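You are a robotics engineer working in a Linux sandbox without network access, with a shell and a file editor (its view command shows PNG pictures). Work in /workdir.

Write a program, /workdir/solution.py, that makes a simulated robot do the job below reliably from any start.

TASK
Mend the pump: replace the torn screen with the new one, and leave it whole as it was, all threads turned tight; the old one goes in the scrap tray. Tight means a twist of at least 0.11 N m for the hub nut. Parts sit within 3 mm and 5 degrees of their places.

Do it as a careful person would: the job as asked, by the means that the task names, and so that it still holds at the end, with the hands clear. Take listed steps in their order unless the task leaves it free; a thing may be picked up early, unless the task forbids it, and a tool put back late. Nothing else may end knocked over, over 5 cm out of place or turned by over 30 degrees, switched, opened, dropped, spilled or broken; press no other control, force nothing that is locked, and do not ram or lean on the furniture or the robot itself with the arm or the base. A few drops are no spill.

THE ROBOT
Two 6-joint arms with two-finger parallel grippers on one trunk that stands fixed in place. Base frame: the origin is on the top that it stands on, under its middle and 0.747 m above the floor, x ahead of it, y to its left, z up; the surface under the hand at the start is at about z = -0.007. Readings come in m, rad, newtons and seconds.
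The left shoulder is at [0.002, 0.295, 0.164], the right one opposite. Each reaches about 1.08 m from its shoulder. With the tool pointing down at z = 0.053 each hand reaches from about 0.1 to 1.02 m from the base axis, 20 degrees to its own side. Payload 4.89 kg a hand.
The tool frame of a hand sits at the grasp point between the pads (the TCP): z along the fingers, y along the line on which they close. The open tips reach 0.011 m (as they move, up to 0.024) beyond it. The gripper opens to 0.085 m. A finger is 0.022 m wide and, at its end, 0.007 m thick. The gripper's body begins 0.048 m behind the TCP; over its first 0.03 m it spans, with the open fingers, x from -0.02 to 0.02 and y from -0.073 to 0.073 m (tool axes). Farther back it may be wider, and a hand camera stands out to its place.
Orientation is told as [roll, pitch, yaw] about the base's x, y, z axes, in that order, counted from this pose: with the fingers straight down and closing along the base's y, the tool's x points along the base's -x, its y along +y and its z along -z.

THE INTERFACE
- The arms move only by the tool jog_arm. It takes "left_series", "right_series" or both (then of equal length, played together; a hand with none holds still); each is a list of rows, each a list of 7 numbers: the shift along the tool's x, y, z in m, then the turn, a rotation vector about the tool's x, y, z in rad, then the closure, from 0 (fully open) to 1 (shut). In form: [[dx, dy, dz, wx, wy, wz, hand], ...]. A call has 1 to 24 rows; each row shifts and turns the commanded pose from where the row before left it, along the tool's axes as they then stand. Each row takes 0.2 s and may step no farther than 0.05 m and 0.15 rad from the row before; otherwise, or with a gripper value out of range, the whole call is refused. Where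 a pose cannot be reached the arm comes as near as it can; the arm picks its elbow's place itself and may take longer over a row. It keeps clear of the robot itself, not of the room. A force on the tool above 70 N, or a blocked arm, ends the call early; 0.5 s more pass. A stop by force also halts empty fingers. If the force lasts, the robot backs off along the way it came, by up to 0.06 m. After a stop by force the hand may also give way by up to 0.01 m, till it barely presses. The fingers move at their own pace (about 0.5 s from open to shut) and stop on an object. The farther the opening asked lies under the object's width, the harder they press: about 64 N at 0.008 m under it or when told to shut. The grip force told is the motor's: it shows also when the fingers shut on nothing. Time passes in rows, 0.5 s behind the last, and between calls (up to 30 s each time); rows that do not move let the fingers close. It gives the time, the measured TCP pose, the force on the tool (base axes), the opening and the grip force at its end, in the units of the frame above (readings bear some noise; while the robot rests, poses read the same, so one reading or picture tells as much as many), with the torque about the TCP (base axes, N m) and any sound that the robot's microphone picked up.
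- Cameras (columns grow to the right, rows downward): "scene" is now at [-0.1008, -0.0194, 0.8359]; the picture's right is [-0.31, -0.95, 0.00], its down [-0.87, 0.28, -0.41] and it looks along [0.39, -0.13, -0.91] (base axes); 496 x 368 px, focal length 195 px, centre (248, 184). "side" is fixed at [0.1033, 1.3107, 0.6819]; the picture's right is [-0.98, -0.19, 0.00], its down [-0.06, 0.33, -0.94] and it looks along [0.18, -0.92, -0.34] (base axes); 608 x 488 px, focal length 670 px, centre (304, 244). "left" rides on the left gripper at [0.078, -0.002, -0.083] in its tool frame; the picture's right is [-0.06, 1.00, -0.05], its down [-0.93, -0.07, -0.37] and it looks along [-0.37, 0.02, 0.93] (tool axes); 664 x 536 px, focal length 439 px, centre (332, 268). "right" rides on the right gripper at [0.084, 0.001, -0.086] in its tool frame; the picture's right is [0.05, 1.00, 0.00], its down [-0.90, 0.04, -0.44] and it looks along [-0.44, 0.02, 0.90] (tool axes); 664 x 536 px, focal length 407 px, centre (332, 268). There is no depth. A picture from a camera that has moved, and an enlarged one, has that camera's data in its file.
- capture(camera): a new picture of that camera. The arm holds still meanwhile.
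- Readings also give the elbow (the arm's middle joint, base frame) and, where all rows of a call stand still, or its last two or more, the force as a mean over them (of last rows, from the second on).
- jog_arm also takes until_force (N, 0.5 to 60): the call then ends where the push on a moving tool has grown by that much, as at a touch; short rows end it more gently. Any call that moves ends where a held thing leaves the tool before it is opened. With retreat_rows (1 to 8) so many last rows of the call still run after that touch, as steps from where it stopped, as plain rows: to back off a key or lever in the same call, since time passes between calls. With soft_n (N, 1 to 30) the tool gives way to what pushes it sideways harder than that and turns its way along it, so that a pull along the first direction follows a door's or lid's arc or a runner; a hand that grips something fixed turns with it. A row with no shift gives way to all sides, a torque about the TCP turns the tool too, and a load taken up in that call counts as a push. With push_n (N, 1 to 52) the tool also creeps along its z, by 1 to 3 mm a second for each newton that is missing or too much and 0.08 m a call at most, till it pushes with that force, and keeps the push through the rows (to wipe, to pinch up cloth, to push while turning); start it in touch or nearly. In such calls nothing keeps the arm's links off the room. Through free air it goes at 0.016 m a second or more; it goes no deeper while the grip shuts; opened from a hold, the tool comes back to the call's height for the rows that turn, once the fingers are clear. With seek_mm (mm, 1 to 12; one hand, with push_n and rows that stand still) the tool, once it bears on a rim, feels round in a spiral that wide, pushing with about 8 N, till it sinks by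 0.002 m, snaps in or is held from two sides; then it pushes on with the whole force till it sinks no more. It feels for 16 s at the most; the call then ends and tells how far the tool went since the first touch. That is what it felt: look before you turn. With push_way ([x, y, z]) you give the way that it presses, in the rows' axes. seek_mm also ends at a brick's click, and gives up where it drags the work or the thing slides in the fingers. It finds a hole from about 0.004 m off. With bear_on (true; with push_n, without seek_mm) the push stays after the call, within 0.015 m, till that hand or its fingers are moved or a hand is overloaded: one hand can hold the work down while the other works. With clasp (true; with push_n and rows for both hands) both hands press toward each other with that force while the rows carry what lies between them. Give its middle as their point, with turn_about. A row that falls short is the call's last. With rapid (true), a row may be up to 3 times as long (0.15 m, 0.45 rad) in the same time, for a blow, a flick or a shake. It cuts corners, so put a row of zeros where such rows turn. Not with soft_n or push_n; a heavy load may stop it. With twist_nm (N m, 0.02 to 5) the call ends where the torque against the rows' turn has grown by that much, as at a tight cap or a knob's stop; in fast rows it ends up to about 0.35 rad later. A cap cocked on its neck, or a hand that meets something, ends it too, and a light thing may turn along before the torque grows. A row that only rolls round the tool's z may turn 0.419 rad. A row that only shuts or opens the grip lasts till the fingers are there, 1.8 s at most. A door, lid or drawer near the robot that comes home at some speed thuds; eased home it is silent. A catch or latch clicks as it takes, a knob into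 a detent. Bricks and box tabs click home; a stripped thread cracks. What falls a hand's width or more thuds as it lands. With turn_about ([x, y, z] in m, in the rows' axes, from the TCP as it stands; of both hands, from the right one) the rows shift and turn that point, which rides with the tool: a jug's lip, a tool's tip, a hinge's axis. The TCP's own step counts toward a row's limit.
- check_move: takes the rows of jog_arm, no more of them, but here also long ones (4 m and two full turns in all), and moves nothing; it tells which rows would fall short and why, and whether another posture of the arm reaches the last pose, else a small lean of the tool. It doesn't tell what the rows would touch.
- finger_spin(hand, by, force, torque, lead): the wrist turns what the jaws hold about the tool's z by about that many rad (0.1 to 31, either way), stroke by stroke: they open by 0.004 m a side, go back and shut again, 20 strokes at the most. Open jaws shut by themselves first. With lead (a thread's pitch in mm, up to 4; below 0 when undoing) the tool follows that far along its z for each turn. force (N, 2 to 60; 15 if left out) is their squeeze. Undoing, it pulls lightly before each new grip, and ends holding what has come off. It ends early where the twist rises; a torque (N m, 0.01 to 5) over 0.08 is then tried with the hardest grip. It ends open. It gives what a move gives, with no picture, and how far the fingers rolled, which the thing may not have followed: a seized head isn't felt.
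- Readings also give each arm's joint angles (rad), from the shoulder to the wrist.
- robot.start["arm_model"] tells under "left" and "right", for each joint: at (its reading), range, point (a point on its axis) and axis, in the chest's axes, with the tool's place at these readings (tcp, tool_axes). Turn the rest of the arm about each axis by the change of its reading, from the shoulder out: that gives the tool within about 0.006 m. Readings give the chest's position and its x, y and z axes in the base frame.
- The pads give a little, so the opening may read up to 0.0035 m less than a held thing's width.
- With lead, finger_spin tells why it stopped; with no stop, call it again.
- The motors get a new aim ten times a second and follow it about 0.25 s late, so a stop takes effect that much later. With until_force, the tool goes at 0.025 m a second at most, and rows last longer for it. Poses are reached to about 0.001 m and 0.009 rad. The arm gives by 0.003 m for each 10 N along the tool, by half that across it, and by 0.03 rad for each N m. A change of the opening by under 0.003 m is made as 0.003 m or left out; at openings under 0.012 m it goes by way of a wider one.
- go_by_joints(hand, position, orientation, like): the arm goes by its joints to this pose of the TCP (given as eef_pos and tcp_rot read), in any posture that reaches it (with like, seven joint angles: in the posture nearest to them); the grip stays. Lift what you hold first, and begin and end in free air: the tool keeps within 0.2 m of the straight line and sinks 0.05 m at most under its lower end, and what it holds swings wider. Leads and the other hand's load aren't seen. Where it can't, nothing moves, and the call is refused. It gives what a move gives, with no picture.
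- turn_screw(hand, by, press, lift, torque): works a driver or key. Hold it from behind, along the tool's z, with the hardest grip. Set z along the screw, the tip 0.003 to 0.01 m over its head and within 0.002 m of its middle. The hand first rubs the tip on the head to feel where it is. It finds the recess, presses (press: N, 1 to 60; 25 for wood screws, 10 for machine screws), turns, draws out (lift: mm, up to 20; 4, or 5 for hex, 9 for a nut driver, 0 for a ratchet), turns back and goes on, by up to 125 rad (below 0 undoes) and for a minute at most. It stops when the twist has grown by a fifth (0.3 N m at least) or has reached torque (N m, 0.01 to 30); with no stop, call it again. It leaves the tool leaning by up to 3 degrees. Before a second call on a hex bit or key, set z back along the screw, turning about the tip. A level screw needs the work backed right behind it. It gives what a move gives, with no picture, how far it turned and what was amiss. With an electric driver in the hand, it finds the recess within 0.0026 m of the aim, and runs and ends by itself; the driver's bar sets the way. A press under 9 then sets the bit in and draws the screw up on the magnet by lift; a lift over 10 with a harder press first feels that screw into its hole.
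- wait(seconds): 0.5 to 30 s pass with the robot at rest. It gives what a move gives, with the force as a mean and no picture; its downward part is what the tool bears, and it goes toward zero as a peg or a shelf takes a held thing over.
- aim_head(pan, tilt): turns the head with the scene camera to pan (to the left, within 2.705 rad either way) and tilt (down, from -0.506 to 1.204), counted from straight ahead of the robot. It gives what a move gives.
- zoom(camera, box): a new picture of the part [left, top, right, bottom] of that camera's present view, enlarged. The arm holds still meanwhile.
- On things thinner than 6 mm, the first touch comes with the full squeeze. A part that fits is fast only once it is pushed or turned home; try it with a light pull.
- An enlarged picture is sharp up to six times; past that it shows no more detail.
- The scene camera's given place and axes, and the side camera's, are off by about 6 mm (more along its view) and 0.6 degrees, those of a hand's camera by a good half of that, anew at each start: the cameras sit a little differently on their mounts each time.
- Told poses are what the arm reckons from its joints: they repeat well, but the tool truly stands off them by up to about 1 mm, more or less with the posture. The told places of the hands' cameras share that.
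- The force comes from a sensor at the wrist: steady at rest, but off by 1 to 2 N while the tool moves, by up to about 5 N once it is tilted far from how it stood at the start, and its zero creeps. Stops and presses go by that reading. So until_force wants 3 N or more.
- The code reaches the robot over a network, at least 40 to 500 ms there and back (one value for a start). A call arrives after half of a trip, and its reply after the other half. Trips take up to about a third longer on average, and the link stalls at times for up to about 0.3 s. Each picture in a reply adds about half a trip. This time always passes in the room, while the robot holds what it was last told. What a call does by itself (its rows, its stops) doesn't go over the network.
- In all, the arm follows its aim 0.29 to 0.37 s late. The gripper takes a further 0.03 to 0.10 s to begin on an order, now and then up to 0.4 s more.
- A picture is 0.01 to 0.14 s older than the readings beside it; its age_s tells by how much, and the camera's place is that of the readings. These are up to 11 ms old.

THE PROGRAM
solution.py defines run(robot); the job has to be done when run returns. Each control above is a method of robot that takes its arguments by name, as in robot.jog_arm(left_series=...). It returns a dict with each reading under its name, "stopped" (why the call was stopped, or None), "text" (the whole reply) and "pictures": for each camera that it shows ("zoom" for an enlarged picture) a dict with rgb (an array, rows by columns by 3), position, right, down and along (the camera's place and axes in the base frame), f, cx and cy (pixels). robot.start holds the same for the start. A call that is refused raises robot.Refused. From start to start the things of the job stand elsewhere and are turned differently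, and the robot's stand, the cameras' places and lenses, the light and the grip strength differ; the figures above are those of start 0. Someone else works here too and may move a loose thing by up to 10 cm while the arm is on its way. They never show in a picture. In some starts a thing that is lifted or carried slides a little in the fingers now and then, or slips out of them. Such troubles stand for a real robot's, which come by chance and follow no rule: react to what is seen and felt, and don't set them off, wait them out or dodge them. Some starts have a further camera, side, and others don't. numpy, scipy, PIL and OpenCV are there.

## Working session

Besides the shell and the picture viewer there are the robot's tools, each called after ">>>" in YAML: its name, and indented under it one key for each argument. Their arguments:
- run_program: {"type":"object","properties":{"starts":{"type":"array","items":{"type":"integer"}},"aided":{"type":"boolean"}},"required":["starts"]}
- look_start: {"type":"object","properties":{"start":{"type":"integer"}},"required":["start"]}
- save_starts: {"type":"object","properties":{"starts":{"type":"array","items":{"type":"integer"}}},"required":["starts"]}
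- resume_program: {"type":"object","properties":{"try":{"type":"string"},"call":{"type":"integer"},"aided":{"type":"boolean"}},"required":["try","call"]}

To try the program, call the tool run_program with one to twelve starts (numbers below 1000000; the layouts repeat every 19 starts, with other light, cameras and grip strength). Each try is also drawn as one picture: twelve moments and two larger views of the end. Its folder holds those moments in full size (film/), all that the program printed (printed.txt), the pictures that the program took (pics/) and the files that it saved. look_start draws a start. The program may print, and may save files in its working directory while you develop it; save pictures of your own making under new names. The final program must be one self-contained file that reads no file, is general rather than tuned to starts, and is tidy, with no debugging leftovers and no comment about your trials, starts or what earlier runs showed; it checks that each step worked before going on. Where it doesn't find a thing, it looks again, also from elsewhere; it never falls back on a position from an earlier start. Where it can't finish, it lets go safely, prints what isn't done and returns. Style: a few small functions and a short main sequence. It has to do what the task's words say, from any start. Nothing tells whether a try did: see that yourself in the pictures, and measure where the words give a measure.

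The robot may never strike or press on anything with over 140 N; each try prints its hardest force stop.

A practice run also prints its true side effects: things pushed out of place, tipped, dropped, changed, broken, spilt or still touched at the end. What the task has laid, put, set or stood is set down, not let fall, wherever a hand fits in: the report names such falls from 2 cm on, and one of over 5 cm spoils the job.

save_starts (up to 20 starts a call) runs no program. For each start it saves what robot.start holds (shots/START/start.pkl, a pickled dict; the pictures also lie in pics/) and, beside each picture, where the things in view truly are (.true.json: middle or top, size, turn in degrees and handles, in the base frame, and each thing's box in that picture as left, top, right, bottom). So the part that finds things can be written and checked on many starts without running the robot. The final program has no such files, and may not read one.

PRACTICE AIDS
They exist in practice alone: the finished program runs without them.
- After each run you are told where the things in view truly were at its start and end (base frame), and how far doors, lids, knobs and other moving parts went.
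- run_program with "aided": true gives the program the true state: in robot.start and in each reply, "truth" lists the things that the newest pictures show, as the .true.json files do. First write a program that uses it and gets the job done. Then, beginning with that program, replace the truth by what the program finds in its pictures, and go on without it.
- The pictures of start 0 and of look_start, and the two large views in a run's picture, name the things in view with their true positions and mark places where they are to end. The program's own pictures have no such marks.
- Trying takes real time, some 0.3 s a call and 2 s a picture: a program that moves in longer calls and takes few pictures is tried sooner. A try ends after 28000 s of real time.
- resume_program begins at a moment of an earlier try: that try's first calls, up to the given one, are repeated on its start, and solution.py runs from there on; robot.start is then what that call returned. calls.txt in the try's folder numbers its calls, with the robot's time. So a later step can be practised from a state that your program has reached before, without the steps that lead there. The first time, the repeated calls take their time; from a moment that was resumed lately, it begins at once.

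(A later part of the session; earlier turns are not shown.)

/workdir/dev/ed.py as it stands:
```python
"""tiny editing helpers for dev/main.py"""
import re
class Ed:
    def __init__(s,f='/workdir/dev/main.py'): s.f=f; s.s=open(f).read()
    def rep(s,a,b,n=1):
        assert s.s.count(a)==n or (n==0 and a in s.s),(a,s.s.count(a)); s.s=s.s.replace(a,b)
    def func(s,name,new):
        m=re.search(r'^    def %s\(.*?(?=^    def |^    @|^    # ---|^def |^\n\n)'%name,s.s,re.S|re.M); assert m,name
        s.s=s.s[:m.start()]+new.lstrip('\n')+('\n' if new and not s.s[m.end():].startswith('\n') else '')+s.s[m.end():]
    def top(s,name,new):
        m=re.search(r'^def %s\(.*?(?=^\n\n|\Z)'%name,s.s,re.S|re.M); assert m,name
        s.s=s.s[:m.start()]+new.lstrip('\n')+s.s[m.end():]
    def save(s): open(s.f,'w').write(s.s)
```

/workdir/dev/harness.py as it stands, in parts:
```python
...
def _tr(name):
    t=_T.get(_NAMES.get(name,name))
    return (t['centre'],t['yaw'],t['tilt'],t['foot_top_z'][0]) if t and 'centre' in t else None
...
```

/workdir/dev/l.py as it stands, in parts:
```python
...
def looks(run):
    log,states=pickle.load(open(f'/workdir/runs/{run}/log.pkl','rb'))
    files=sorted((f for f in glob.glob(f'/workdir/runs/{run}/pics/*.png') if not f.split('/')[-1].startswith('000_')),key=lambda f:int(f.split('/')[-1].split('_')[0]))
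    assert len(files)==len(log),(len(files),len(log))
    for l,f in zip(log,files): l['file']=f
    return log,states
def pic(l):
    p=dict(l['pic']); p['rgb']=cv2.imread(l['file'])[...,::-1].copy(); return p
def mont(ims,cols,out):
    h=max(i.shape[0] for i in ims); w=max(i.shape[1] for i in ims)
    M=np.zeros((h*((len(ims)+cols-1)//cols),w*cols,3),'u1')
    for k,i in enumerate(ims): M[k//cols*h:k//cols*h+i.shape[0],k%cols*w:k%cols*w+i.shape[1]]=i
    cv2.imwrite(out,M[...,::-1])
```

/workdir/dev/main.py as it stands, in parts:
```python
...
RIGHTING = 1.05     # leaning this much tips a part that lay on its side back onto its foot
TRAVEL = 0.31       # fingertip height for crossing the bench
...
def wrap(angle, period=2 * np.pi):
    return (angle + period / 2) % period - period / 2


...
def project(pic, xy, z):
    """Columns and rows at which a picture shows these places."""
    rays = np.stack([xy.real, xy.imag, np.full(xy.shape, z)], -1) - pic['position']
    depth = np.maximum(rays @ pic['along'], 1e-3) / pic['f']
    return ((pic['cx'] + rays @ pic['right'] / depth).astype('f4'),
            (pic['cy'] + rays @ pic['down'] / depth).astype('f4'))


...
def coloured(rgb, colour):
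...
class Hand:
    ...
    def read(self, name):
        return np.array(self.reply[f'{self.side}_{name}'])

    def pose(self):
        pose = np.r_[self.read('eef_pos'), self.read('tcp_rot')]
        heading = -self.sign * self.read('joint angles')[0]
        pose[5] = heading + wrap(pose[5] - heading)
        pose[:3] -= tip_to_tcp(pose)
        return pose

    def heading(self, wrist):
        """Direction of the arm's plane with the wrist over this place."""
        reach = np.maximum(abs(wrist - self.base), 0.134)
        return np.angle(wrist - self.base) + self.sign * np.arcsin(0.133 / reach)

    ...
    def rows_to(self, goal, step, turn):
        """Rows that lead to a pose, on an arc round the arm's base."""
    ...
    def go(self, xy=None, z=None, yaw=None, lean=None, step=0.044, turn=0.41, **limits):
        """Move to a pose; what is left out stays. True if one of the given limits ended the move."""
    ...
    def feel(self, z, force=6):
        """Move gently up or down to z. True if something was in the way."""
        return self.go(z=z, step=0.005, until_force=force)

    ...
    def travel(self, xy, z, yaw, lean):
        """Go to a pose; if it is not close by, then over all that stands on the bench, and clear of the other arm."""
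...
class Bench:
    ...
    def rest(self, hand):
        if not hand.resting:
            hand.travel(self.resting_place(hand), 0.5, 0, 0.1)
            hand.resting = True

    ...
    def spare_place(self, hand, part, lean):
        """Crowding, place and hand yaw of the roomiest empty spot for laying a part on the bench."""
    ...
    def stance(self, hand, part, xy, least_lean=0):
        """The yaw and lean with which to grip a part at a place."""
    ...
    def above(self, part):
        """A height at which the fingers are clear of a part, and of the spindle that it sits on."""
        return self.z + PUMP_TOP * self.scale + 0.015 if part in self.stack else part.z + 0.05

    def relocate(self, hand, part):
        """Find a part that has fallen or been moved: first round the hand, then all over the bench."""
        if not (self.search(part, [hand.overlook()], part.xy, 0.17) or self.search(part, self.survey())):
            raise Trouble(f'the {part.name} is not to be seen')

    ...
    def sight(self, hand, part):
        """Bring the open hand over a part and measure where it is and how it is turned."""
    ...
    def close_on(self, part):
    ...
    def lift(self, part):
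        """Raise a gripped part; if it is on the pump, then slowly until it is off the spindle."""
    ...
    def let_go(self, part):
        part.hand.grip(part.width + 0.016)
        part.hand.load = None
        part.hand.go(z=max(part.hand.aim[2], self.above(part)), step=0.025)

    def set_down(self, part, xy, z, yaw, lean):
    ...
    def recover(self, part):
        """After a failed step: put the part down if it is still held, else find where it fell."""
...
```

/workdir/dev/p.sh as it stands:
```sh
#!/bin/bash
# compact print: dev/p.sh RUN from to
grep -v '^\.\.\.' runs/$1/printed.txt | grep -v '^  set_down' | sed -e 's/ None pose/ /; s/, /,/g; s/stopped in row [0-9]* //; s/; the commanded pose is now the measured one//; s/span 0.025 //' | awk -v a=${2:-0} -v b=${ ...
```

```bash
cd /workdir && cat dev/harness.py; tail -50 solution.py | cut -c1-220
```

```text
# ======================= DEV HARNESS =======================
import pickle as _pk, sys as _sys, time as _time
_NAMES={'cap':'spindle cap','nut':'hub nut','ring':'bearing ring','guard':'filter guard','housing':'pump housing'}
_H0=[]; _HELD=[]; _T={}; _LOG=[]; _N=[0]; _B=[None]; _CLK=[0]; _STATES={}
class _Robot:
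    def __init__(s,r): s._r=r; s.start=r.start; s.Refused=r.Refused; s._note(r.start)
    def _note(s,rep):
        if 'clock' in rep: _CLK[0]=rep['clock']
        for t in rep.get('truth',[]) or []:
            o=_T.get(t['name']); k='centre' if 'centre' in t else 'top'
            if o and k in o and np.hypot(*(np.array(o[k])-t[k])[:2])>0.008 and _B[0]:
                if not any(h.load and abs(complex(*h.read('eef_pos')[:2])-complex(*o[k][:2]))<0.03 for h in _B[0].hands):
                    print('   !! MOVED',_N[0],t['name'],o[k],'->',t[k],t.get('yaw'),t.get('tilt'))
            _T[t['name']]=t
    def __getattr__(s,n):
        f=getattr(s._r,n)
        def g(**k):
            rep=f(**k); _N[0]+=1; s._note(rep)
            for l in rep['text'].split('\n'):
                if l.startswith('heard') or 'out of reach' in l or 'since the first' in l: print('   |',_N[0],l[:200])
            if 'twist_nm' in k and (rep.get('stopped') or k['twist_nm']==1):
                sd='left' if 'left_series' in k else 'right'; print('      tw',_N[0],bool(rep.get('stopped')),'yaw',rep[sd+'_tcp_rot'][2],'Tz',rep[sd+'_torque'][2],'nut',_tr('nut')[1],'housing',_tr('housing')[1])
            if _HELD and _HELD[0].hand.load is None: _HELD.clear()
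            if _HELD and 'left_width' in rep and _HELD[0] not in _B[0].stack:
                p=_HELD[0]; sd=p.hand.side; t=_tr(p.name)
                off=(np.array(t[0])-rep[sd+'_eef_pos']); o=complex(*off[:2])*np.exp(-1j*rep[sd+'_tcp_rot'][2]); v=np.array([o.real*1e3,o.imag*1e3,off[2]*1e3,t[2]])
                if len(_HELD)==1: _HELD.append(v)
                elif abs(v-_HELD[1]).max()>3.2: print('   !! SLID',_N[0],p.name,np.round(v-_HELD[1],1).tolist(),'tcp z',rep[sd+'_eef_pos'][2]); _HELD[1]=v
            if rep.get('stopped') and 'asked' not in rep['stopped']: print('   | STOP',_N[0],rep['stopped'][:200])
            return rep
        return g
def _tr(name):
    t=_T.get(_NAMES.get(name,name))
    return (t['centre'],t['yaw'],t['tilt'],t['foot_top_z'][0]) if t and 'centre' in t else None
def _c(z): return '(%.4f,%.4f)'%(z.real,z.imag)
_match=match
def match(pic,part,near,z,span):
    s,xy=_match(pic,part,near,z,span)
    if span<0.25:
        t=_tr(part.name)
        print('     match',_N[0],part.name,'span',span,'score %.2f'%s,_c(xy),'err mm %s dz %.1f'%(np.round((xy-complex(*t[0][:2]))*1e3,1),(z-t[3])*1e3) if t else '')
        _LOG[-1].setdefault('m',[]).append((part.name,near,z,span,s,xy,_B[0].scale))
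    return s,xy
_sil=silhouettes
def silhouettes(pic,part):
    for f in _sil(pic,part):
        if f[0]<0.002: print('     sil',_N[0],part.name,'%.2f'%(f[0]*1e3),_c(f[1]),'lying %d'%np.degrees(np.angle(f[2])) if f[2] else 'upright')
        yield f
_gt=grip_turn
def grip_turn(pic,part):
    a=_gt(pic,part); t=_tr(part.name)
    print('     turn',part.name,'%.1f'%np.degrees(a),'err %.1f'%np.degrees(wrap(a-np.radians(t[1]+(22.5 if part.folds==8 else 0)),2*np.pi/part.folds)) if t else '')
    return a
_look=Hand.look
def _l(s):
    p=_look(s); q={k:v for k,v in p.items() if k!='rgb'}
    _LOG.append(dict(n=_N[0],side=s.side,pic=q,pose=s.pose(),truth=dict(_T),bias=s.camera_error.copy())); return p
Hand.look=_l
def _state():
    b=_B[0]; d={k:v for k,v in b.__dict__.items() if k not in('hands','parts','stack','pictures')}
    P={n:{k:(v.side if k=='hand' and v else v) for k,v in p.__dict__.items() if k in('xy','z','turn','home','hand','laid')} for n,p in b.parts.items()}
    H=[{k:(v.copy() if hasattr(v,'shape') and v.shape else v) for k,v in h.__dict__.items() if k not in('robot','reply')} for h in b.hands]
    return _pk.dumps((d,P,H,[p.name for p in b.stack]))
def _trace(cls,name):
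    f=getattr(cls,name,None)
    if f is None: return
    def g(s,*a,**k):
        part=next((x for x in a if isinstance(x,Part)),None); hand=s if isinstance(s,Hand) else next((x for x in a if isinstance(x,Hand)),part and part.hand)
        if name=='measure': _H0.append(_tr('housing'))
        if name=='persist': _STATES[_N[0]]=_state(); print('== call',_N[0],'t',_CLK[0],a[0].__name__,a[1:])
        t0=_time.process_time(); r=f(s,*a,**k)
        if name=='persist': return r
        if name=='close_on':
            _HELD[:]=[part]; t=_tr(part.name); off=np.array(t[0])-hand.read('eef_pos'); o=complex(*off[:2])*np.exp(-1j*hand.pose()[5]); _HELD.append(np.array([o.real*1e3,o.imag*1e3,off[2]*1e3,t[2]]))
        o=[('  ' if cls is Bench else '    ')+name,_N[0],part.name if part else '',hand.side if hand else '']
        if name=='spare_place': o+=['cost %.2f'%r[0],_c(r[1]),round(r[2],2)]
        elif name in('find_work','measure'): o+=[_c(s.pump),_c(s.tray),'z %.4f scale %.3f'%(s.z,s.scale),'cpu %.1f'%(_time.process_time()-t0),_tr('housing'),_T.get('pump housing',{}).get('size')]
        elif name=='calibrate': o+=[_c(s.pump),np.round(hand.camera_error*1e3,1),_tr('cap')]
        elif name=='sight_tray': o+=[_c(s.tray),_T.get('scrap tray')and(_T['scrap tray'].get('top') or _T['scrap tray'].get('centre'))]
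        elif name=='search': o+=[r,_c(part.xy),'toppled',part.toppled and round(np.degrees(np.angle(part.toppled))),_tr(part.name)]
        else: o+=[r,'pose',np.round(hand.pose(),4).tolist(),'F',hand.read('contact_force').tolist(),'Tz',hand.read('torque')[2],'w',hand.read('width'),hand.read('grasp_force'),_tr(part.name) if part else '']
        print(*o); return r
    g.__name__=name; setattr(cls,name,g)
for _n in 'persist find_work measure calibrate touch find_fallen search spare_place close_on stand_up lift thread_on set_down sight_tray let_go'.split(): _trace(Bench,_n)
_trace(Hand,'feel')
_st=Bench.strokes
def _s(s,nut,way):
    for e in _st(s,nut,way):
        try: yield e
        finally:
            h=nut.hand; print('     stroke',_N[0],'z %.4f'%h.pose()[2],'F',h.read('contact_force').tolist(),'Tz',h.read('torque')[2],'w',h.read('width'),_tr('nut'))
Bench.strokes=_s
_init=Bench.__init__
def _i(s,r): _init(s,r); _B[0]=s
Bench.__init__=_i
_run=run
def run(robot):
    try: _run(_Robot(robot))
    finally:
        _pk.dump((_LOG,_STATES),open('log.pkl','wb'))
        try:
            H=_tr('housing'); sc=_T['pump housing']['size'][2]/0.154
            print('FINAL housing moved %.1f mm %d deg;'%(1e3*np.hypot(*(np.array(H[0])-_H0[0][0])[:2]),(H[1]-_H0[0][1]+180)%360-180),*['%s(%.0f,%.1f,%d,%d)'%(n,1e3*np.hypot(*(np.array(_tr(n)[0])-H[0])[:2]),1e3*(_tr(n)[3]-H[3]-p.seat),(_tr(n)[1]-H[1]+180)%360-180,_tr(n)[2]) for n,p in pump_parts(sc).items() if n not in('housing','torn screen') and _tr(n)])
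        except Exception as e: print('FINAL ?',e)
        print('END t',_CLK[0]); print(' '*2600)
    for e in _st(s,nut,way):
        try: yield e
        finally:
            h=nut.hand; print('     stroke',_N[0],'z %.4f'%h.pose()[2],'F',h.read('contact_force').tolist(),'Tz',h.read('torque')[2],'w',h.read('width'),_tr('nut'))
Bench.strokes=_s
_init=Bench.__init__
def _i(s,r): _init(s,r); _B[0]=s
Bench.__init__=_i
_run=run
def run(robot):
    try: _run(_Robot(robot))
    finally:
        _pk.dump((_LOG,_STATES),open('log.pkl','wb'))
        try:
            H=_tr('housing'); sc=_T['pump housing']['size'][2]/0.154
            print('FINAL housing moved %.1f mm %d deg;'%(1e3*np.hypot(*(np.array(H[0])-_H0[0][0])[:2]),(H[1]-_H0[0][1]+180)%360-180),*['%s(%.0f,%.1f,%d,%d)'%(n,1e3*np.hypot(*(np.array(_tr(n)[0])-H[0])[:2]),1e3*(_tr(n)[3]
        except Exception as e: print('FINAL ?',e)
        print('END t',_CLK[0]); print(' '*2600)

def _run(robot):
    d,P,H,S=_pk.loads(b'\x80\x04\x95\x9cL\x00\x00\x00\x00\x00\x00(}\x94(\x8c\x01z\x94\x8c\x16numpy._core.multiarray\x94\x8c\x06scalar\x94\x93\x94\x8c\x05numpy\x94\x8c\x05dtype\x94\x93\x94\x8c\x02f8\x94\x89\x88\x87\x94R\x
    robot.start=dict(robot.start,arm_model={h['side']:{'point':[[h['base'].real,h['base'].imag]]} for h in H})
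    _T.update({**{'pump housing': {'name': 'pump housing', 'centre': [0.289, 0.062, 0.076], 'size': [0.152, 0.154, 0.155], 'yaw': -82.0, 'tilt': 0, 'foot_top_z': [-0.002, 0.153]}, 'new screen': {'name': 'new screen', 'ce
    b=Bench(robot); b.__dict__.update(d); by={h.side:h for h in b.hands}
    for h in H: by[h['side']].__dict__.update(h)
    b.hands=[by[h['side']] for h in H]; b.parts=pump_parts(b.scale)
    for n,p in P.items(): b.parts[n].__dict__.update(p,hand=by.get(p['hand']))
    b.stack=[b.parts[n] for n in S]
    _test(b)
def _test(b):
    for s,n in [('refit', 'ring')]: b.persist(getattr(b,s),n)
def _test(b):
    b.persist(b.refit,'ring')
    b.persist(b.refit,'spray arm')
    def topple(p,turn):
        h=p.hand
        b.sight(h,p); yaw=h.aim[5]
        h.travel(p.xy,b.above(p),yaw,-0.3); b.close_on(p); b.lift(p)
        _,xy,yaw=b.spare_place(h,p,RIGHTING); b.set_down(p,xy,b.z,yaw,RIGHTING)
        print('TOPPLED',p.name,'top should point to',round(np.degrees(yaw)),_tr(p.name))
        b.relocate(h,p)
        if turn and p.toppled:
            h.travel(p.xy,b.above(p),yaw,0); b.close_on(p); b.lift(p); b.set_down(p,p.xy,b.z,h.heading(p.xy)+turn,0)
            print('TURNED',p.name,'top should point to',round(np.degrees(wrap(h.aim[5]))),_tr(p.name))
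            b.relocate(h,p)
        b.sight(h,p); print('AFTER',_tr(p.name))
    for n,t in (('cap',0),('cap',2.7),('cap',-1.5),('nut',2.0)):
        try: topple(b.parts[n],t)
        except Trouble as tr: print('TROUBLE',tr); b.recover(b.parts[n])
    b.persist(b.screw_on,'nut'); b.persist(b.press_on,'cap')
```

```bash
cd /workdir && dev/p.sh 029_start43 308 999 200 | head -120
```

```text
== call 308 t 511.1 refit ('ring',)
     match 315 guard score 0.71 (0.2872,0.0612) err mm (-0.8+0.2j) dz 1.0
     turn guard 30.8 err 0.3
     match 321 ring score 0.79 (0.3510,-0.1303) err mm -1.3j dz 0.3
    feel 325  right False pose [0.3511,-0.1299,0.0014,0.002,-0.002,1.14] F [0.4,0.4,0.7] Tz 0.0 w 0.0452 0.0 
  close_on 326 ring right  [0.3511,-0.1299,0.0014,0.002,-0.002,1.14] F [0.1,0.3,0.5] Tz -0.01 w 0.0281 58.4 ([0.351,-0.129,0.005],-92.0,0,-0.002)
   !! SLID 327 ring [-42.0,22.2,-93.4,180.0] tcp z 0.1186
   | STOP 327 (right hand): the held thing left the tool
ring: (right hand): the held thing left the tool
  let_go 329 ring right  [0.3509,-0.1299,0.0949,0.002,-0.004,1.14] F [-0.1,-0.2,-0.2] Tz -0.02 w 0.0452 0.0 ([0.313,-0.158,0.005],-2.0,180,-0.002)
     match 332 ring span 0.17 score 0.92 (0.3140,-0.1581) err mm (1-0.1j) dz 0.3
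     sil 332 ring 0.82 (0.3147,-0.1582) upright
  search 332 ring right True (0.3147,-0.1582) toppled 0j ([0.313,-0.158,0.005],-2.0,180,-0.002)
  find_fallen 332 ring right  [0.3508,-0.1301,0.3501,0.002,-0.004,1.14] F [0.0,-0.2,-0.3] Tz -0.04 w 0.0852 0.1 ([0.313,-0.158,0.005],-2.0,180,-0.002)
     match 337 guard score 0.71 (0.2872,0.0612) err mm (-0.8+0.2j) dz 1.0
     turn guard 30.8 err 0.3
     match 343 ring score 0.79 (0.3128,-0.1584) err mm (-0.2-0.4j) dz 0.3
    feel 346  right False pose [0.3126,-0.1583,0.0011,0.002,-0.002,0.805] F [0.1,0.1,0.0] Tz -0.01 w 0.0452 0.0 
  close_on 347 ring right  [0.3126,-0.1583,0.0012,0.002,-0.002,0.805] F [0.2,0.2,0.3] Tz 0.0 w 0.0304 58.8 ([0.313,-0.158,0.005],-3.0,180,-0.002)
  lift 348 ring right  [0.3126,-0.1594,0.3105,0.002,-0.002,0.805] F [0.3,0.0,-0.6] Tz -0.03 w 0.0299 58.2 ([0.313,-0.159,0.314],-8.0,180,0.308)
     match 352 ring span 0.02 score 0.65 (0.2863,0.0617) err mm (-0.7-1.3j) dz -0.0
    feel 353  right True pose [0.2873,0.0613,0.0997,0.001,-0.003,1.129] F [0.1,0.3,-0.7] Tz -0.04 w 0.0299 58.4 
  thread_on 353 ring right  [0.2873,0.0613,0.0997,0.001,-0.003,1.129] F [0.1,0.3,-0.7] Tz -0.04 w 0.0299 58.4 ([0.288,0.062,0.103],10.0,180,0.097)
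  let_go 355 ring right  [0.287,0.0616,0.1797,-0.001,-0.003,1.129] F [-0.1,-0.2,0.0] Tz -0.04 w 0.0456 0.1 ([0.288,0.062,0.1],8.0,180,0.093)
== call 355 t 581.7 refit ('spray arm',)
     match 359 ring score 0.41 (0.2873,0.0595) err mm (-0.7-2.5j) dz 4.2
     match 365 spray arm score 0.61 (0.3700,-0.3102) err mm (-0-1.2j) dz 0.3
     turn spray arm 38.7 err -0.3
    feel 368  right False pose [0.3695,-0.3105,0.0008,0.004,-0.002,0.67] F [-0.3,0.0,0.1] Tz 0.0 w 0.0597 0.2 
  close_on 369 spray arm right  [0.3695,-0.3106,0.001,0.004,-0.002,0.67] F [-0.3,-0.2,0.1] Tz 0.0 w 0.0435 58.7 ([0.371,-0.31,0.008],-141.0,0,-0.002)
  lift 370 spray arm right  [0.37,-0.3107,0.3097,0.004,-0.002,0.67] F [0.1,-0.1,-0.9] Tz -0.03 w 0.0435 58.8 ([0.371,-0.31,0.316],-141.0,0,0.307)
     match 374 spray arm span 0.02 score 0.54 (0.2874,0.0603) err mm (0.4-0.7j) dz 0.3
    feel 375  right True pose [0.2878,0.0606,0.1096,0.0,0.0,1.711] F [-0.5,0.5,1.1] Tz -0.01 w 0.0435 58.4 
  thread_on 375 spray arm right  [0.2878,0.0606,0.1096,0.0,0.0,1.711] F [-0.5,0.5,1.1] Tz -0.01 w 0.0435 58.4 ([0.288,0.062,0.116],-82.0,0,0.106)
  let_go 377 spray arm right  [0.288,0.0605,0.1799,-0.002,-0.002,1.711] F [0.0,0.0,0.0] Tz -0.03 w 0.0597 0.0 ([0.288,0.062,0.116],-82.0,0,0.107)
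     match 381 spray arm score 0.51 (0.2880,0.0612) err mm (-0-0.8j) dz -0.0
     turn spray arm -81.7 err 0.3
     match 387 cap score 0.67 (0.5003,0.6103) err mm (0.3+0.3j) dz 0.3
    feel 390  left True pose [0.5004,0.6105,0.0042,-0.004,-0.302,0.41] F [-0.1,0.5,1.8] Tz -0.02 w 0.0372 0.1 
TROUBLE something is in the way of gripping the cap
     match 394 cap score 0.65 (0.5003,0.6101) err mm (0.3+0.1j) dz 0.3
    feel 398  left True pose [0.5005,0.6103,0.0043,-0.005,-0.3,0.053] F [-1.6,0.9,1.5] Tz -0.02 w 0.0372 0.2 
TROUBLE something is in the way of gripping the cap
     match 404 cap score 0.66 (0.5007,0.6103) err mm (0.7+0.3j) dz 0.3
    feel 407  left True pose [0.5013,0.6107,0.004,0.0,-0.298,0.771] F [-1.0,0.9,1.5] Tz -0.04 w 0.0372 0.1 
TROUBLE something is in the way of gripping the cap
     match 414 nut score 0.68 (0.3689,-0.2111) err mm (-0.1-1.1j) dz 0.3
     turn nut 33.9 err -0.6
    feel 418  right True pose [0.369,-0.2112,0.0026,-0.003,-0.295,0.6] F [-0.2,-0.6,0.7] Tz 0.0 w 0.0456 0.1 
  close_on 419 nut right  [0.3696,-0.2115,0.0045,-0.002,-0.298,0.6] F [-1.3,0.4,6.7] Tz 0.0 w 0.0299 59.0 ([0.371,-0.211,0.005],147.0,0,-0.002)
  lift 420 nut right  [0.3686,-0.2109,0.3102,-0.002,-0.297,0.6] F [-0.5,-0.8,-0.1] Tz -0.02 w 0.0299 58.7 ([0.369,-0.21,0.311],147.0,0,0.304)
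  spare_place 420 nut right cost 0.94 (0.3900,-0.3400) 1.64
   !! SLID 421 nut [-21.4,0.7,10.4,77.0] tcp z 0.3325
    feel 424  right True pose [0.3907,-0.34,0.0002,0.004,1.051,1.643] F [0.3,4.0,2.8] Tz -0.05 w 0.0299 59.2 
   !! SLID 425 nut [4.6,-0.6,-0.4,13.0] tcp z 0.0219
  let_go 426 nut right  [0.3902,-0.339,0.0482,0.004,1.049,1.643] F [0.3,3.7,1.3] Tz -0.11 w 0.0456 0.1 ([0.391,-0.342,0.013],-176.0,90,-0.008)
TOPPLED nut top should point to 94 ([0.391,-0.342,0.013],-176.0,90,-0.008)
     match 430 nut span 0.17 score 0.36 (0.3920,-0.3429) err mm (1-0.9j) dz 6.3
     sil 430 nut 1.11 (0.3921,-0.3421) lying 90
  search 430 nut right True (0.3920,-0.3429) toppled 0 ([0.391,-0.342,0.013],-176.0,90,-0.008)
     match 434 nut score 0.20 (0.3943,-0.3501) err mm (3.3-8.1j) dz 6.3
     match 438 nut span 0.17 score 0.37 (0.3900,-0.3424) err mm (-1-0.4j) dz 6.3
     sil 438 nut 1.11 (0.3901,-0.3422) lying 90
  search 438 nut right True (0.3900,-0.3424) toppled 0 ([0.391,-0.342,0.013],-176.0,90,-0.008)
     match 441 nut score 0.21 (0.3902,-0.3413) err mm (-0.8+0.7j) dz 6.3
     match 444 nut span 0.17 score 0.35 (0.3902,-0.3426) err mm (-0.8-0.6j) dz 6.3
     sil 444 nut 1.79 (0.0675,-0.4056) upright
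     sil 444 nut 0.99 (0.3900,-0.3421) lying 90
  search 444 nut right True (0.3900,-0.3421) toppled 90 ([0.391,-0.342,0.013],-176.0,90,-0.008)
     match 448 nut span 0.03 score 0.22 (0.3924,-0.3411) err mm (1.4+0.9j) dz 6.3
     sil 448 nut 1.34 (0.3912,-0.3428) lying 90
  search 448 nut right False (0.3900,-0.3421) toppled 90 ([0.391,-0.342,0.013],-176.0,90,-0.008)
     match 451 nut span 0.17 score 0.33 (0.3920,-0.3404) err mm (1+1.6j) dz 6.3
     sil 451 nut 1.06 (0.3919,-0.3420) lying 90
     sil 451 nut 1.68 (0.0667,-0.3828) lying 45
  search 451 nut right True (0.3919,-0.3420) toppled 90 ([0.391,-0.342,0.013],-176.0,90,-0.008)
    feel 455  right False pose [0.3923,-0.342,0.0021,0.004,0.005,-1.566] F [0.0,0.4,0.7] Tz 0.01 w 0.0464 0.0 
  close_on 456 nut right  [0.3923,-0.342,0.0021,0.004,0.005,-1.566] F [-0.2,0.2,0.8] Tz 0.02 w 0.0296 58.2 ([0.392,-0.343,0.013],-179.0,90,-0.008)
  lift 457 nut right  [0.3909,-0.3422,0.3102,0.003,0.007,-1.566] F [0.1,0.3,-0.3] Tz -0.04 w 0.0296 58.3 ([0.391,-0.343,0.321],-179.0,90,0.3)
  spare_place 457 nut right cost 0.94 (0.3900,-0.3400) 1.64
   !! SLID 458 nut [-11.2,0.4,5.4,-57.0] tcp z 0.3326
    feel 462  right True pose [0.3909,-0.3402,-0.0027,0.002,1.056,1.643] F [0.5,3.6,2.6] Tz -0.07 w 0.0296 58.2 
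   !! SLID 463 nut [9.6,1.2,-6.3,-33.0] tcp z 0.0189
  let_go 464 nut right  [0.3905,-0.3403,0.0483,0.002,1.054,1.642] F [0.0,4.3,1.3] Tz -0.06 w 0.0464 0.1 ([0.389,-0.331,0.005],31.0,0,-0.002)
  stand_up 464 nut right  [0.3905,-0.3403,0.0483,0.002,1.054,1.642] F [0.0,4.3,1.3] Tz -0.06 w 0.0464 0.1 ([0.389,-0.331,0.005],31.0,0,-0.002)
     match 469 nut score 0.69 (0.3884,-0.3320) err mm (-0.6-1j) dz 0.3
     match 472 nut score 0.69 (0.3883,-0.3320) err mm (-0.7-1j) dz 0.3
     turn nut 11.2 err 2.7
AFTER ([0.389,-0.331,0.005],31.0,0,-0.002)
== call 472 t 767.5 screw_on ('nut',)
     match 478 spray arm score 0.51 (0.2879,0.0613) err mm (-0.1-0.7j) dz -0.0
     turn spray arm -81.7 err 0.3
     match 484 nut score 0.70 (0.3884,-0.3320) err mm (-0.6-1j) dz 0.3
     turn nut 8.4 err -0.1
    feel 487  right False pose [0.3883,-0.3317,0.0022,-0.003,0.0,0.932] F [0.2,0.3,0.2] Tz -0.01 w 0.0464 0.1 
  close_on 488 nut right  [0.3884,-0.3317,0.0023,-0.003,0.0,0.932] F [0.1,0.4,0.6] Tz -0.01 w 0.0299 58.2 ([0.389,-0.331,0.005],31.0,0,-0.002)
  lift 489 nut right  [0.3871,-0.3316,0.3105,-0.002,0.0,0.932] F [0.2,0.4,-0.3] Tz -0.04 w 0.0299 58.3 ([0.387,-0.331,0.313],31.0,0,0.306)
     match 492 nut span 0.02 score 0.46 (0.2869,0.0612) err mm (-1.1-0.8j) dz 0.1
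    feel 493  right True pose [0.2878,0.0617,0.1563,0.0,-0.002,0.786] F [0.6,-0.2,-0.5] Tz -0.03 w 0.0299 58.7 
    feel 494  right True pose [0.2878,0.0613,0.1366,-0.002,-0.002,0.787] F [-0.3,-0.1,0.8] Tz 0.02 w 0.0299 58.5 
  thread_on 494 nut right  [0.2878,0.0613,0.1366,-0.002,-0.002,0.787] F [-0.3,-0.1,0.8] Tz 0.02 w 0.0299 58.5 ([0.288,0.062,0.14],23.0,0,0.132)
  let_go 496 nut right  [0.2875,0.0612,0.1794,-0.002,-0.002,0.787] F [0.3,0.5,-0.6] Tz -0.01 w 0.0461 0.0 ([0.288,0.062,0.14],23.0,0,0.132)
     match 499 nut score 0.47 (0.2877,0.0615) err mm (-0.3-0.5j) dz 1.1
     turn nut 2.1 err 1.6
  touch 503  right 0.1471230475846508 pose [0.287,0.0615,0.1772,-0.002,-0.002,0.787] F [-0.3,0.0,-0.4] Tz -0.02 w 0.0184 0.0 
     match 506 nut score 0.51 (0.2878,0.0611) err mm (-0.2-0.9j) dz 0.5
     turn nut 1.5 err 1.0
    feel 510  right False pose [0.2884,0.061,0.1367,-0.002,-0.002,0.813] F [0.2,0.3,0.0] Tz 0.01 w 0.0461 0.0 
  close_on 511 nut right  [0.2881,0.0613,0.1369,0.0,-0.002,0.813] F [-1.4,2.2,0.4] Tz 0.0 w 0.0299 58.9 ([0.288,0.062,0.14],23.0,0,0.132)
     stroke 513 z 0.1367 F [-0.3,4.3,2.2] Tz 0.02 w 0.0299 ([0.288,0.062,0.139],-108.0,0,0.132)
     stroke 519 z 0.1356 F [-0.2,4.1,2.7] Tz 0.0 w 0.0299 ([0.288,0.062,0.138],-18.0,0,0.131)
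     stroke 525 z 0.1347 F [1.0,5.5,0.1] Tz 0.0 w 0.0299 ([0.288,0.062,0.137],73.0,0,0.13)
     stroke 532 z 0.1339 F [0.1,3.9,2.1] Tz 0.0 w 0.0299 ([0.288,0.062,0.136],162.0,0,0.129)
     stroke 539 z 0.1328 F [0.1,5.4,-0.1] Tz 0.0 w 0.0299 ([0.288,0.062,0.136],-108.0,0,0.128)
     stroke 546 z 0.1321 F [0.1,5.2,2.4] Tz 0.0 w 0.0299 ([0.288,0.062,0.135],-18.0,0,0.127)
     stroke 553 z 0.1311 F [-0.1,5.7,-0.3] Tz 0.04 w 0.0299 ([0.288,0.062,0.134],72.0,0,0.127)
      tw 559 True yaw 2.964 Tz -0.11 nut 57.0 housing -82.0
     stroke 578 z 0.1311 F [-0.2,0.0,2.8] Tz 0.45 w 0.0299 ([0.288,0.062,0.134],50.0,0,0.127)
  let_go 580 nut right  [0.2879,0.0615,0.1814,-0.002,0.0,2.826] F [0.2,-0.1,-0.7] Tz -0.04 w 0.0461 0.0 ([0.288,0.062,0.134],50.0,0,0.127)
     match 586 nut score 0.48 (0.2875,0.0610) err mm (-0.5-1j) dz -0.4
```

```bash
cd /workdir && python3 - <<'EOF'
import sys; sys.path.insert(0,'dev')
from ed import Ed
e=Ed()
e.rep("fits = [(0.0011, xy, 0)] if score > 0.3 else []","fits = [(0.00045 / score, xy, 0)] if score > 0.3 else []")
e.rep("if fit[0] < 0.0012 and","if fit[0] < 0.0015 and")
e.rep('''    def persist(self, step, name):''','''    def withdraw(self, hand):
        """Lower what the hand may still hold until it bears, let go of it and move clear."""
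        if hand.load and hand.feel(self.z - 0.005):
            self.let_go(hand.load)
        self.rest(hand)

    def persist(self, step, name):''')
e.rep('''        with suppress(Trouble, robot.Refused):
            bench.rest(hand)''','''        with suppress(Trouble, robot.Refused):
            bench.withdraw(hand)''')
e.save()
EOF
cat > dev/x_cap.py <<'EOF'
def _test(b):
    def topple(p,turn):
        h=p.hand
        b.sight(h,p); yaw=h.aim[5]
        h.travel(p.xy,b.above(p),yaw,0); b.close_on(p); b.lift(p)
        _,xy,yaw=b.spare_place(h,p,RIGHTING); b.set_down(p,xy,b.z,yaw,1.15)
        print('TOPPLED',p.name,'top should point to',round(np.degrees(yaw)),_tr(p.name))
        b.relocate(h,p)
        if turn and p.toppled:
            h.travel(p.xy,b.above(p),yaw,0); b.close_on(p); b.lift(p); b.set_down(p,p.xy,b.z,h.heading(p.xy)+turn,0)
            print('TURNED',p.name,'top should point to',round(np.degrees(wrap(h.aim[5]))),_tr(p.name))
            b.relocate(h,p)
        b.sight(h,p); print('AFTER',_tr(p.name))
    for n,t in (('cap',0),('cap',2.7),('cap',-1.5),('ring',1.0),('ring',-2.0)):
        try: topple(b.parts[n],t)
        except Trouble as tr: print('TROUBLE',tr); b.recover(b.parts[n])
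EOF
python3 dev/mk.py 027_start43 308 1 dev/x_cap.py
```

```text
(no output)
```

>>> resume_program:
  try: "027_start43"
  call: 308
  aided: true

```text
start 43: the program ran to its end; ended at 718 s after 126 calls; force stops 0; side effects: none; picture: runs/030_start43/film.png
truly, at the start (base frame, m): pump housing middle [0.289, 0.062, 0.076], turned -82.0 degrees; new screen middle [0.262, 0.293, 0.007], turned 145.0 degrees; filter guard middle [0.288, 0.062, 0.084], turned -82.0 degrees; spray arm middle [0.288, 0.062, 0.116], turned -82.0 degrees; hub nut middle [0.288, 0.062, 0.134], turned 9.0 degrees; spindle cap middle [0.288, 0.062, 0.154], turned -82.0 degrees; torn screen middle [0.288, 0.062, 0.066], turned -82.0 degrees; scrap tray top [0.181, -0.212, 0.002], turned -90.0 degrees; soda can middle [0.562, 0.424, 0.059], turned 76.0 degrees; leaflet middle [0.526, 0.04, 0.125], turned -80.0 degrees; instant noodle cup middle [0.39, -0.455, 0.048], turned 178.0 degrees; honey jar middle [0.322, 0.483, 0.046], turned 118.0 degrees
truly, at the end (base frame, m): pump housing middle [0.289, 0.062, 0.076], turned -82.0 degrees; new screen middle [0.288, 0.061, 0.066], turned 48.0 degrees; filter guard middle [0.288, 0.061, 0.084], turned -82.0 degrees; bearing ring middle [0.54, -0.462, 0.005], turned 102.0 degrees; spray arm middle [0.37, -0.309, 0.008], turned -141.0 degrees; hub nut middle [0.369, -0.21, 0.005], turned 147.0 degrees; spindle cap middle [0.438, 0.367, 0.008], turned -108.0 degrees; torn screen middle [0.184, -0.215, 0.011], turned 6.0 degrees; scrap tray top [0.181, -0.212, 0.002], turned -90.0 degrees; instant noodle cup middle [0.39, -0.455, 0.048], turned 178.0 degrees; scrap tray middle [0.181, -0.212, 0.011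], turned -90.0 degrees
```

```bash
cd /workdir && dev/p.sh 030_start43 308 999 170 | grep -E 'sil|search|TOPPLED|TURNED|AFTER|TROUBLE|STOP|span 0.17|span 0.03'
```

```text
TOPPLED cap top should point to 73 ([0.443,0.37,0.008],-16.0,90,-0.004)
     match 330 cap span 0.17 score 0.58 (0.4408,0.3657) err mm (-2.2-4.3j) dz 2.3
     sil 330 cap 1.41 (0.4450,0.3669) lying -22
  search 330 cap left True (0.4408,0.3657) toppled 0 ([0.443,0.37,0.008],-16.0,90,-0.004)
   | STOP 331 (left hand): the arm was blocked
TROUBLE (left hand): the arm was blocked
TOPPLED cap top should point to 73 ([0.438,0.367,0.008],-108.0,90,-0.006)
     match 352 cap span 0.17 score 0.62 (0.4387,0.3650) err mm (0.7-2j) dz 4.3
     sil 352 cap 1.52 (0.4394,0.3663) lying 157
  search 352 cap left True (0.4387,0.3650) toppled 0 ([0.438,0.367,0.008],-108.0,90,-0.006)
   | STOP 353 (left hand): the arm was blocked
TROUBLE (left hand): the arm was blocked
   | STOP 354 (left hand): the arm was blocked
TROUBLE (left hand): the arm was blocked
   | STOP 366 (right hand): the held thing left the tool
TROUBLE (right hand): the held thing left the tool
     match 372 ring span 0.17 score 0.89 (0.3531,-0.1288) err mm (1.1+0.2j) dz 0.3
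     sil 372 ring 1.33 (0.4394,0.3712) upright
     sil 372 ring 0.95 (0.3539,-0.1288) upright
  search 372 ring right True (0.3531,-0.1288) toppled 0 ([0.352,-0.129,0.005],-92.0,0,-0.002)
TOPPLED ring top should point to 74 ([0.538,-0.472,0.012],-16.0,90,-0.008)
     match 391 ring span 0.17 score 0.50 (0.5364,-0.4752) err mm (-1.6-3.2j) dz 6.3
     sil 391 ring 0.58 (0.5386,-0.4736) lying -105
  search 391 ring right True (0.5386,-0.4736) toppled -105 ([0.538,-0.472,0.012],-16.0,90,-0.008)
TURNED ring top should point to -137 ([0.538,-0.475,0.012],133.0,90,-0.008)
     match 408 ring span 0.17 score 0.43 (0.5350,-0.4771) err mm (-3-2.1j) dz 6.3
     sil 408 ring 0.60 (0.5362,-0.4747) lying 45
  search 408 ring right True (0.5362,-0.4747) toppled 45 ([0.538,-0.475,0.012],133.0,90,-0.008)
     match 412 ring span 0.03 score 0.28 (0.5400,-0.4759) err mm (2-0.9j) dz 6.3
     sil 412 ring 0.54 (0.5376,-0.4749) lying -135
  search 412 ring right True (0.5376,-0.4749) toppled -135 ([0.538,-0.475,0.012],133.0,90,-0.008)
AFTER ([0.54,-0.462,0.005],102.0,0,-0.002)
```

```bash
cd /workdir && dev/p.sh 030_start43 308 356 200; cat dev/l.py; sed -n '326,336p' runs/030_start43/calls.txt | cut -c1-400; ls runs/030_start43/pics | head -40
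```

```text
     match 314 cap score 0.65 (0.5003,0.6103) err mm (0.3+0.3j) dz 0.3
    feel 318  left False pose [0.5005,0.6107,-0.0003,-0.007,0.004,0.413] F [-0.3,0.1,0.2] Tz 0.01 w 0.0372 0.1 
  close_on 319 cap left  [0.5007,0.6105,0.0,0.002,0.0,0.414] F [-0.3,0.0,-0.1] Tz 0.02 w 0.0207 58.4 ([0.5,0.61,0.008],1.0,0,-0.002)
  lift 320 cap left  [0.4996,0.6105,0.3097,-0.005,-0.002,0.414] F [-0.3,0.2,-1.0] Tz 0.0 w 0.0207 58.7 ([0.499,0.61,0.318],1.0,0,0.308)
  spare_place 320 cap left cost 1.21 (0.4400,0.3700) 1.27
   !! SLID 321 cap [-13.4,-0.1,9.3,66.0] tcp z 0.3305
    feel 324  left True pose [0.4402,0.3702,-0.0022,-0.002,1.147,1.27] F [-3.2,0.6,-1.5] Tz 0.51 w 0.0207 58.7 
   !! SLID 325 cap [4.4,-2.4,-3.6,24.0] tcp z 0.0181
  let_go 326 cap left  [0.4397,0.3698,0.0485,0.0,1.145,1.272] F [-2.6,0.7,-3.0] Tz 0.42 w 0.0367 0.0 ([0.443,0.37,0.008],-16.0,90,-0.004)
TOPPLED cap top should point to 73 ([0.443,0.37,0.008],-16.0,90,-0.004)
     match 330 cap span 0.17 score 0.58 (0.4408,0.3657) err mm (-2.2-4.3j) dz 2.3
     sil 330 cap 1.41 (0.4450,0.3669) lying -22
  search 330 cap left True (0.4408,0.3657) toppled 0 ([0.443,0.37,0.008],-16.0,90,-0.004)
   | STOP 331 (left hand): the arm was blocked
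TROUBLE (left hand): the arm was blocked
     match 335 cap score 0.50 (0.4418,0.3702) err mm (-1.2+0.2j) dz 2.3
    feel 340  left False pose [0.4421,0.3707,0.0001,0.003,-0.002,-0.319] F [-0.3,0.1,0.3] Tz 0.02 w 0.0372 0.0 
  close_on 341 cap left  [0.4422,0.3707,0.0001,0.003,-0.002,-0.319] F [-0.3,0.2,0.7] Tz 0.02 w 0.0196 58.9 ([0.443,0.37,0.008],-15.0,89,-0.004)
  lift 342 cap left  [0.4417,0.3705,0.3096,0.003,-0.002,-0.319] F [-0.3,0.2,-0.5] Tz 0.0 w 0.0196 59.1 ([0.443,0.37,0.318],-15.0,89,0.305)
  spare_place 342 cap left cost 1.21 (0.4400,0.3700) 1.27
   !! SLID 343 cap [-15.3,0.5,7.8,1.0] tcp z 0.3301
    feel 346  left True pose [0.4397,0.3699,-0.0023,0.012,1.152,1.281] F [-2.9,0.3,-0.7] Tz 0.49 w 0.0196 58.3 
  let_go 348 cap left  [0.4396,0.3696,0.0487,0.012,1.15,1.281] F [-3.0,0.7,-2.7] Tz 0.48 w 0.0367 0.1 ([0.438,0.367,0.008],-108.0,90,-0.006)
TOPPLED cap top should point to 73 ([0.438,0.367,0.008],-108.0,90,-0.006)
     match 352 cap span 0.17 score 0.62 (0.4387,0.3650) err mm (0.7-2j) dz 4.3
     sil 352 cap 1.52 (0.4394,0.3663) lying 157
  search 352 cap left True (0.4387,0.3650) toppled 0 ([0.438,0.367,0.008],-108.0,90,-0.006)
   | STOP 353 (left hand): the arm was blocked
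TROUBLE (left hand): the arm was blocked
   | STOP 354 (left hand): the arm was blocked
TROUBLE (left hand): the arm was blocked
"""helpers: load looks of a harness run"""
import pickle, glob, re, sys, numpy as np, cv2
sys.path.insert(0,'/workdir/dev')
def looks(run):
    log,states=pickle.load(open(f'/workdir/runs/{run}/log.pkl','rb'))
    files=sorted((f for f in glob.glob(f'/workdir/runs/{run}/pics/*.png') if not f.split('/')[-1].startswith('000_')),key=lambda f:int(f.split('/')[-1].split('_')[0]))
    assert len(files)==len(log),(len(files),len(log))
    for l,f in zip(log,files): l['file']=f
    return log,states
def pic(l):
    p=dict(l['pic']); p['rgb']=cv2.imread(l['file'])[...,::-1].copy(); return p
def mont(ims,cols,out):
    h=max(i.shape[0] for i in ims); w=max(i.shape[1] for i in ims)
    M=np.zeros((h*((len(ims)+cols-1)//cols),w*cols,3),'u1')
    for k,i in enumerate(ims): M[k//cols*h:k//cols*h+i.shape[0],k%cols*w:k%cols*w+i.shape[1]]=i
    cv2.imwrite(out,M[...,::-1])
326 543.5 s jog_arm
327 545.5 s jog_arm
328 547.2 s jog_arm
329 548.5 s jog_arm
330 548.6 s capture
331 551.6 s jog_arm
332 553.7 s jog_arm
333 555.6 s jog_arm
334 556.7 s jog_arm
335 556.8 s capture
336 558.8 s jog_arm
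354_left.json
354_left.png
360_left.json
360_left.png
377_left.json
377_left.png
382_left.json
382_left.png
400_left.json
400_left.png
409_right.json
409_right.png
421_right.json
421_right.png
425_right.json
425_right.png
441_right.json
441_right.png
459_right.json
459_right.png
463_right.json
463_right.png
484_right.json
484_right.png
486_right.json
486_right.png
```

View /workdir/runs/030_start43/film.png

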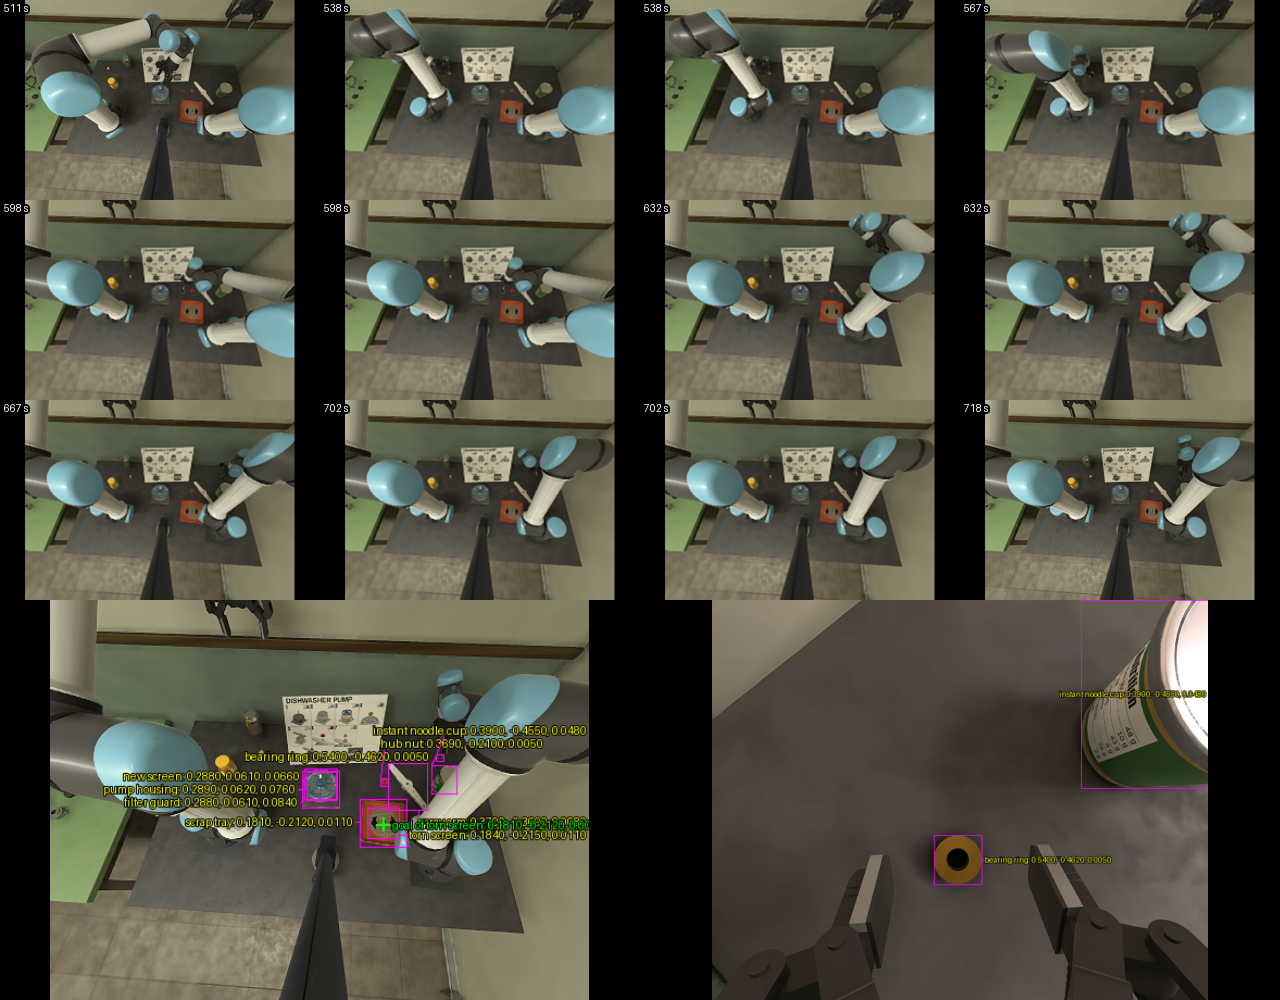

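```bash
cd /workdir && cat > dev/x_blk.py <<'EOF'
def _test(b):
    h=[h for h in b.hands if h.side=='left'][0]; h.aim=h.pose(); h.closure=0.0
    p=b.parts['cap']; p.xy=0.4408+0.3657j; p.laid=False
    print('aim',h.aim.round(3),h.read('joint angles'),h.read('elbow'), h.read('contact_force'))
    st=b.stance(h,p,p.xy); print('stance',st)
    goal=np.array([p.xy.real,p.xy.imag,TRAVEL,0,st[1],st[0]])
    rows=h.rows_to(goal,0.044,0.41); print(len(rows))
    print(h.robot.check_move(left_series=[[*map(float,r),0.0] for r in rows])['text'][:800])
    try: h.go(p.xy,TRAVEL,*st)
    except Trouble as t: print('T',t)
    print(h.reply['text'][:1500])
EOF
python3 dev/mk.py 027_start43 308 1 dev/x_blk.py
python3 - <<'EOF'
import sys; sys.path.insert(0,'/workdir/dev')
from l import *
import main as M
log,_=looks('030_start43')
ims=[]
for l in log:
    if l['n'] in (330,335,352,314):
        p=pic(l); t=l['truth']['spindle cap']; c,r=M.project(p,np.array(complex(*t['centre'][:2])),t['centre'][2]); c,r=int(c),int(r)
        k=20 if l['n'] in(330,352) else 50
        im=p['rgb'][r-k:r+k,c-k:c+k]; ims.append(cv2.resize(im,(300,300),interpolation=cv2.INTER_NEAREST))
        m=M.coloured(p['rgb'],'yellow')[r-k:r+k,c-k:c+k]; ims.append(cv2.resize(im*m[...,None],(300,300),interpolation=cv2.INTER_NEAREST))
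        print(l['n'],t)
mont(ims,4,'/workdir/m.png')
EOF
```

```text
Traceback (most recent call last):
  File "<stdin>", line 4, in <module>
  File "/workdir/dev/l.py", line 7, in looks
    assert len(files)==len(log),(len(files),len(log))
           ^^^^^^^^^^^^^^^^^^^^
AssertionError: (13, 12)
```

>>> resume_program:
  try: "030_start43"
  call: 330
  aided: true

```text
start 43: the program ran to its end; ended at 548 s after 2 calls; force stops 0; side effects: none; picture: runs/031_start43/film.png
truly, at the start (base frame, m): pump housing middle [0.289, 0.062, 0.076], turned -82.0 degrees; new screen middle [0.262, 0.293, 0.007], turned 145.0 degrees; filter guard middle [0.288, 0.062, 0.084], turned -82.0 degrees; spray arm middle [0.288, 0.062, 0.116], turned -82.0 degrees; hub nut middle [0.288, 0.062, 0.134], turned 9.0 degrees; spindle cap middle [0.288, 0.062, 0.154], turned -82.0 degrees; torn screen middle [0.288, 0.062, 0.066], turned -82.0 degrees; scrap tray top [0.181, -0.212, 0.002], turned -90.0 degrees; soda can middle [0.562, 0.424, 0.059], turned 76.0 degrees; leaflet middle [0.526, 0.04, 0.125], turned -80.0 degrees; instant noodle cup middle [0.39, -0.455, 0.048], turned 178.0 degrees; honey jar middle [0.322, 0.483, 0.046], turned 118.0 degrees
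truly, at the end (base frame, m): pump housing middle [0.289, 0.062, 0.076], turned -82.0 degrees; new screen middle [0.288, 0.061, 0.066], turned 48.0 degrees; filter guard middle [0.288, 0.061, 0.084], turned -82.0 degrees; bearing ring middle [0.351, -0.129, 0.005], turned -92.0 degrees; spray arm middle [0.37, -0.309, 0.008], turned -141.0 degrees; hub nut middle [0.369, -0.21, 0.005], turned 147.0 degrees; spindle cap middle [0.355, 0.566, 0.008], turned -51.0 degrees; torn screen middle [0.184, -0.215, 0.011], turned 6.0 degrees; scrap tray top [0.181, -0.212, 0.002], turned -90.0 degrees; soda can middle [0.562, 0.424, 0.059], turned 76.0 degrees; honey jar middle [0.322, 0.483, 0.046], turned 118.0 degrees; leaflet middle [0.526, 0.04, 0.125], turned -80.0 degrees
```

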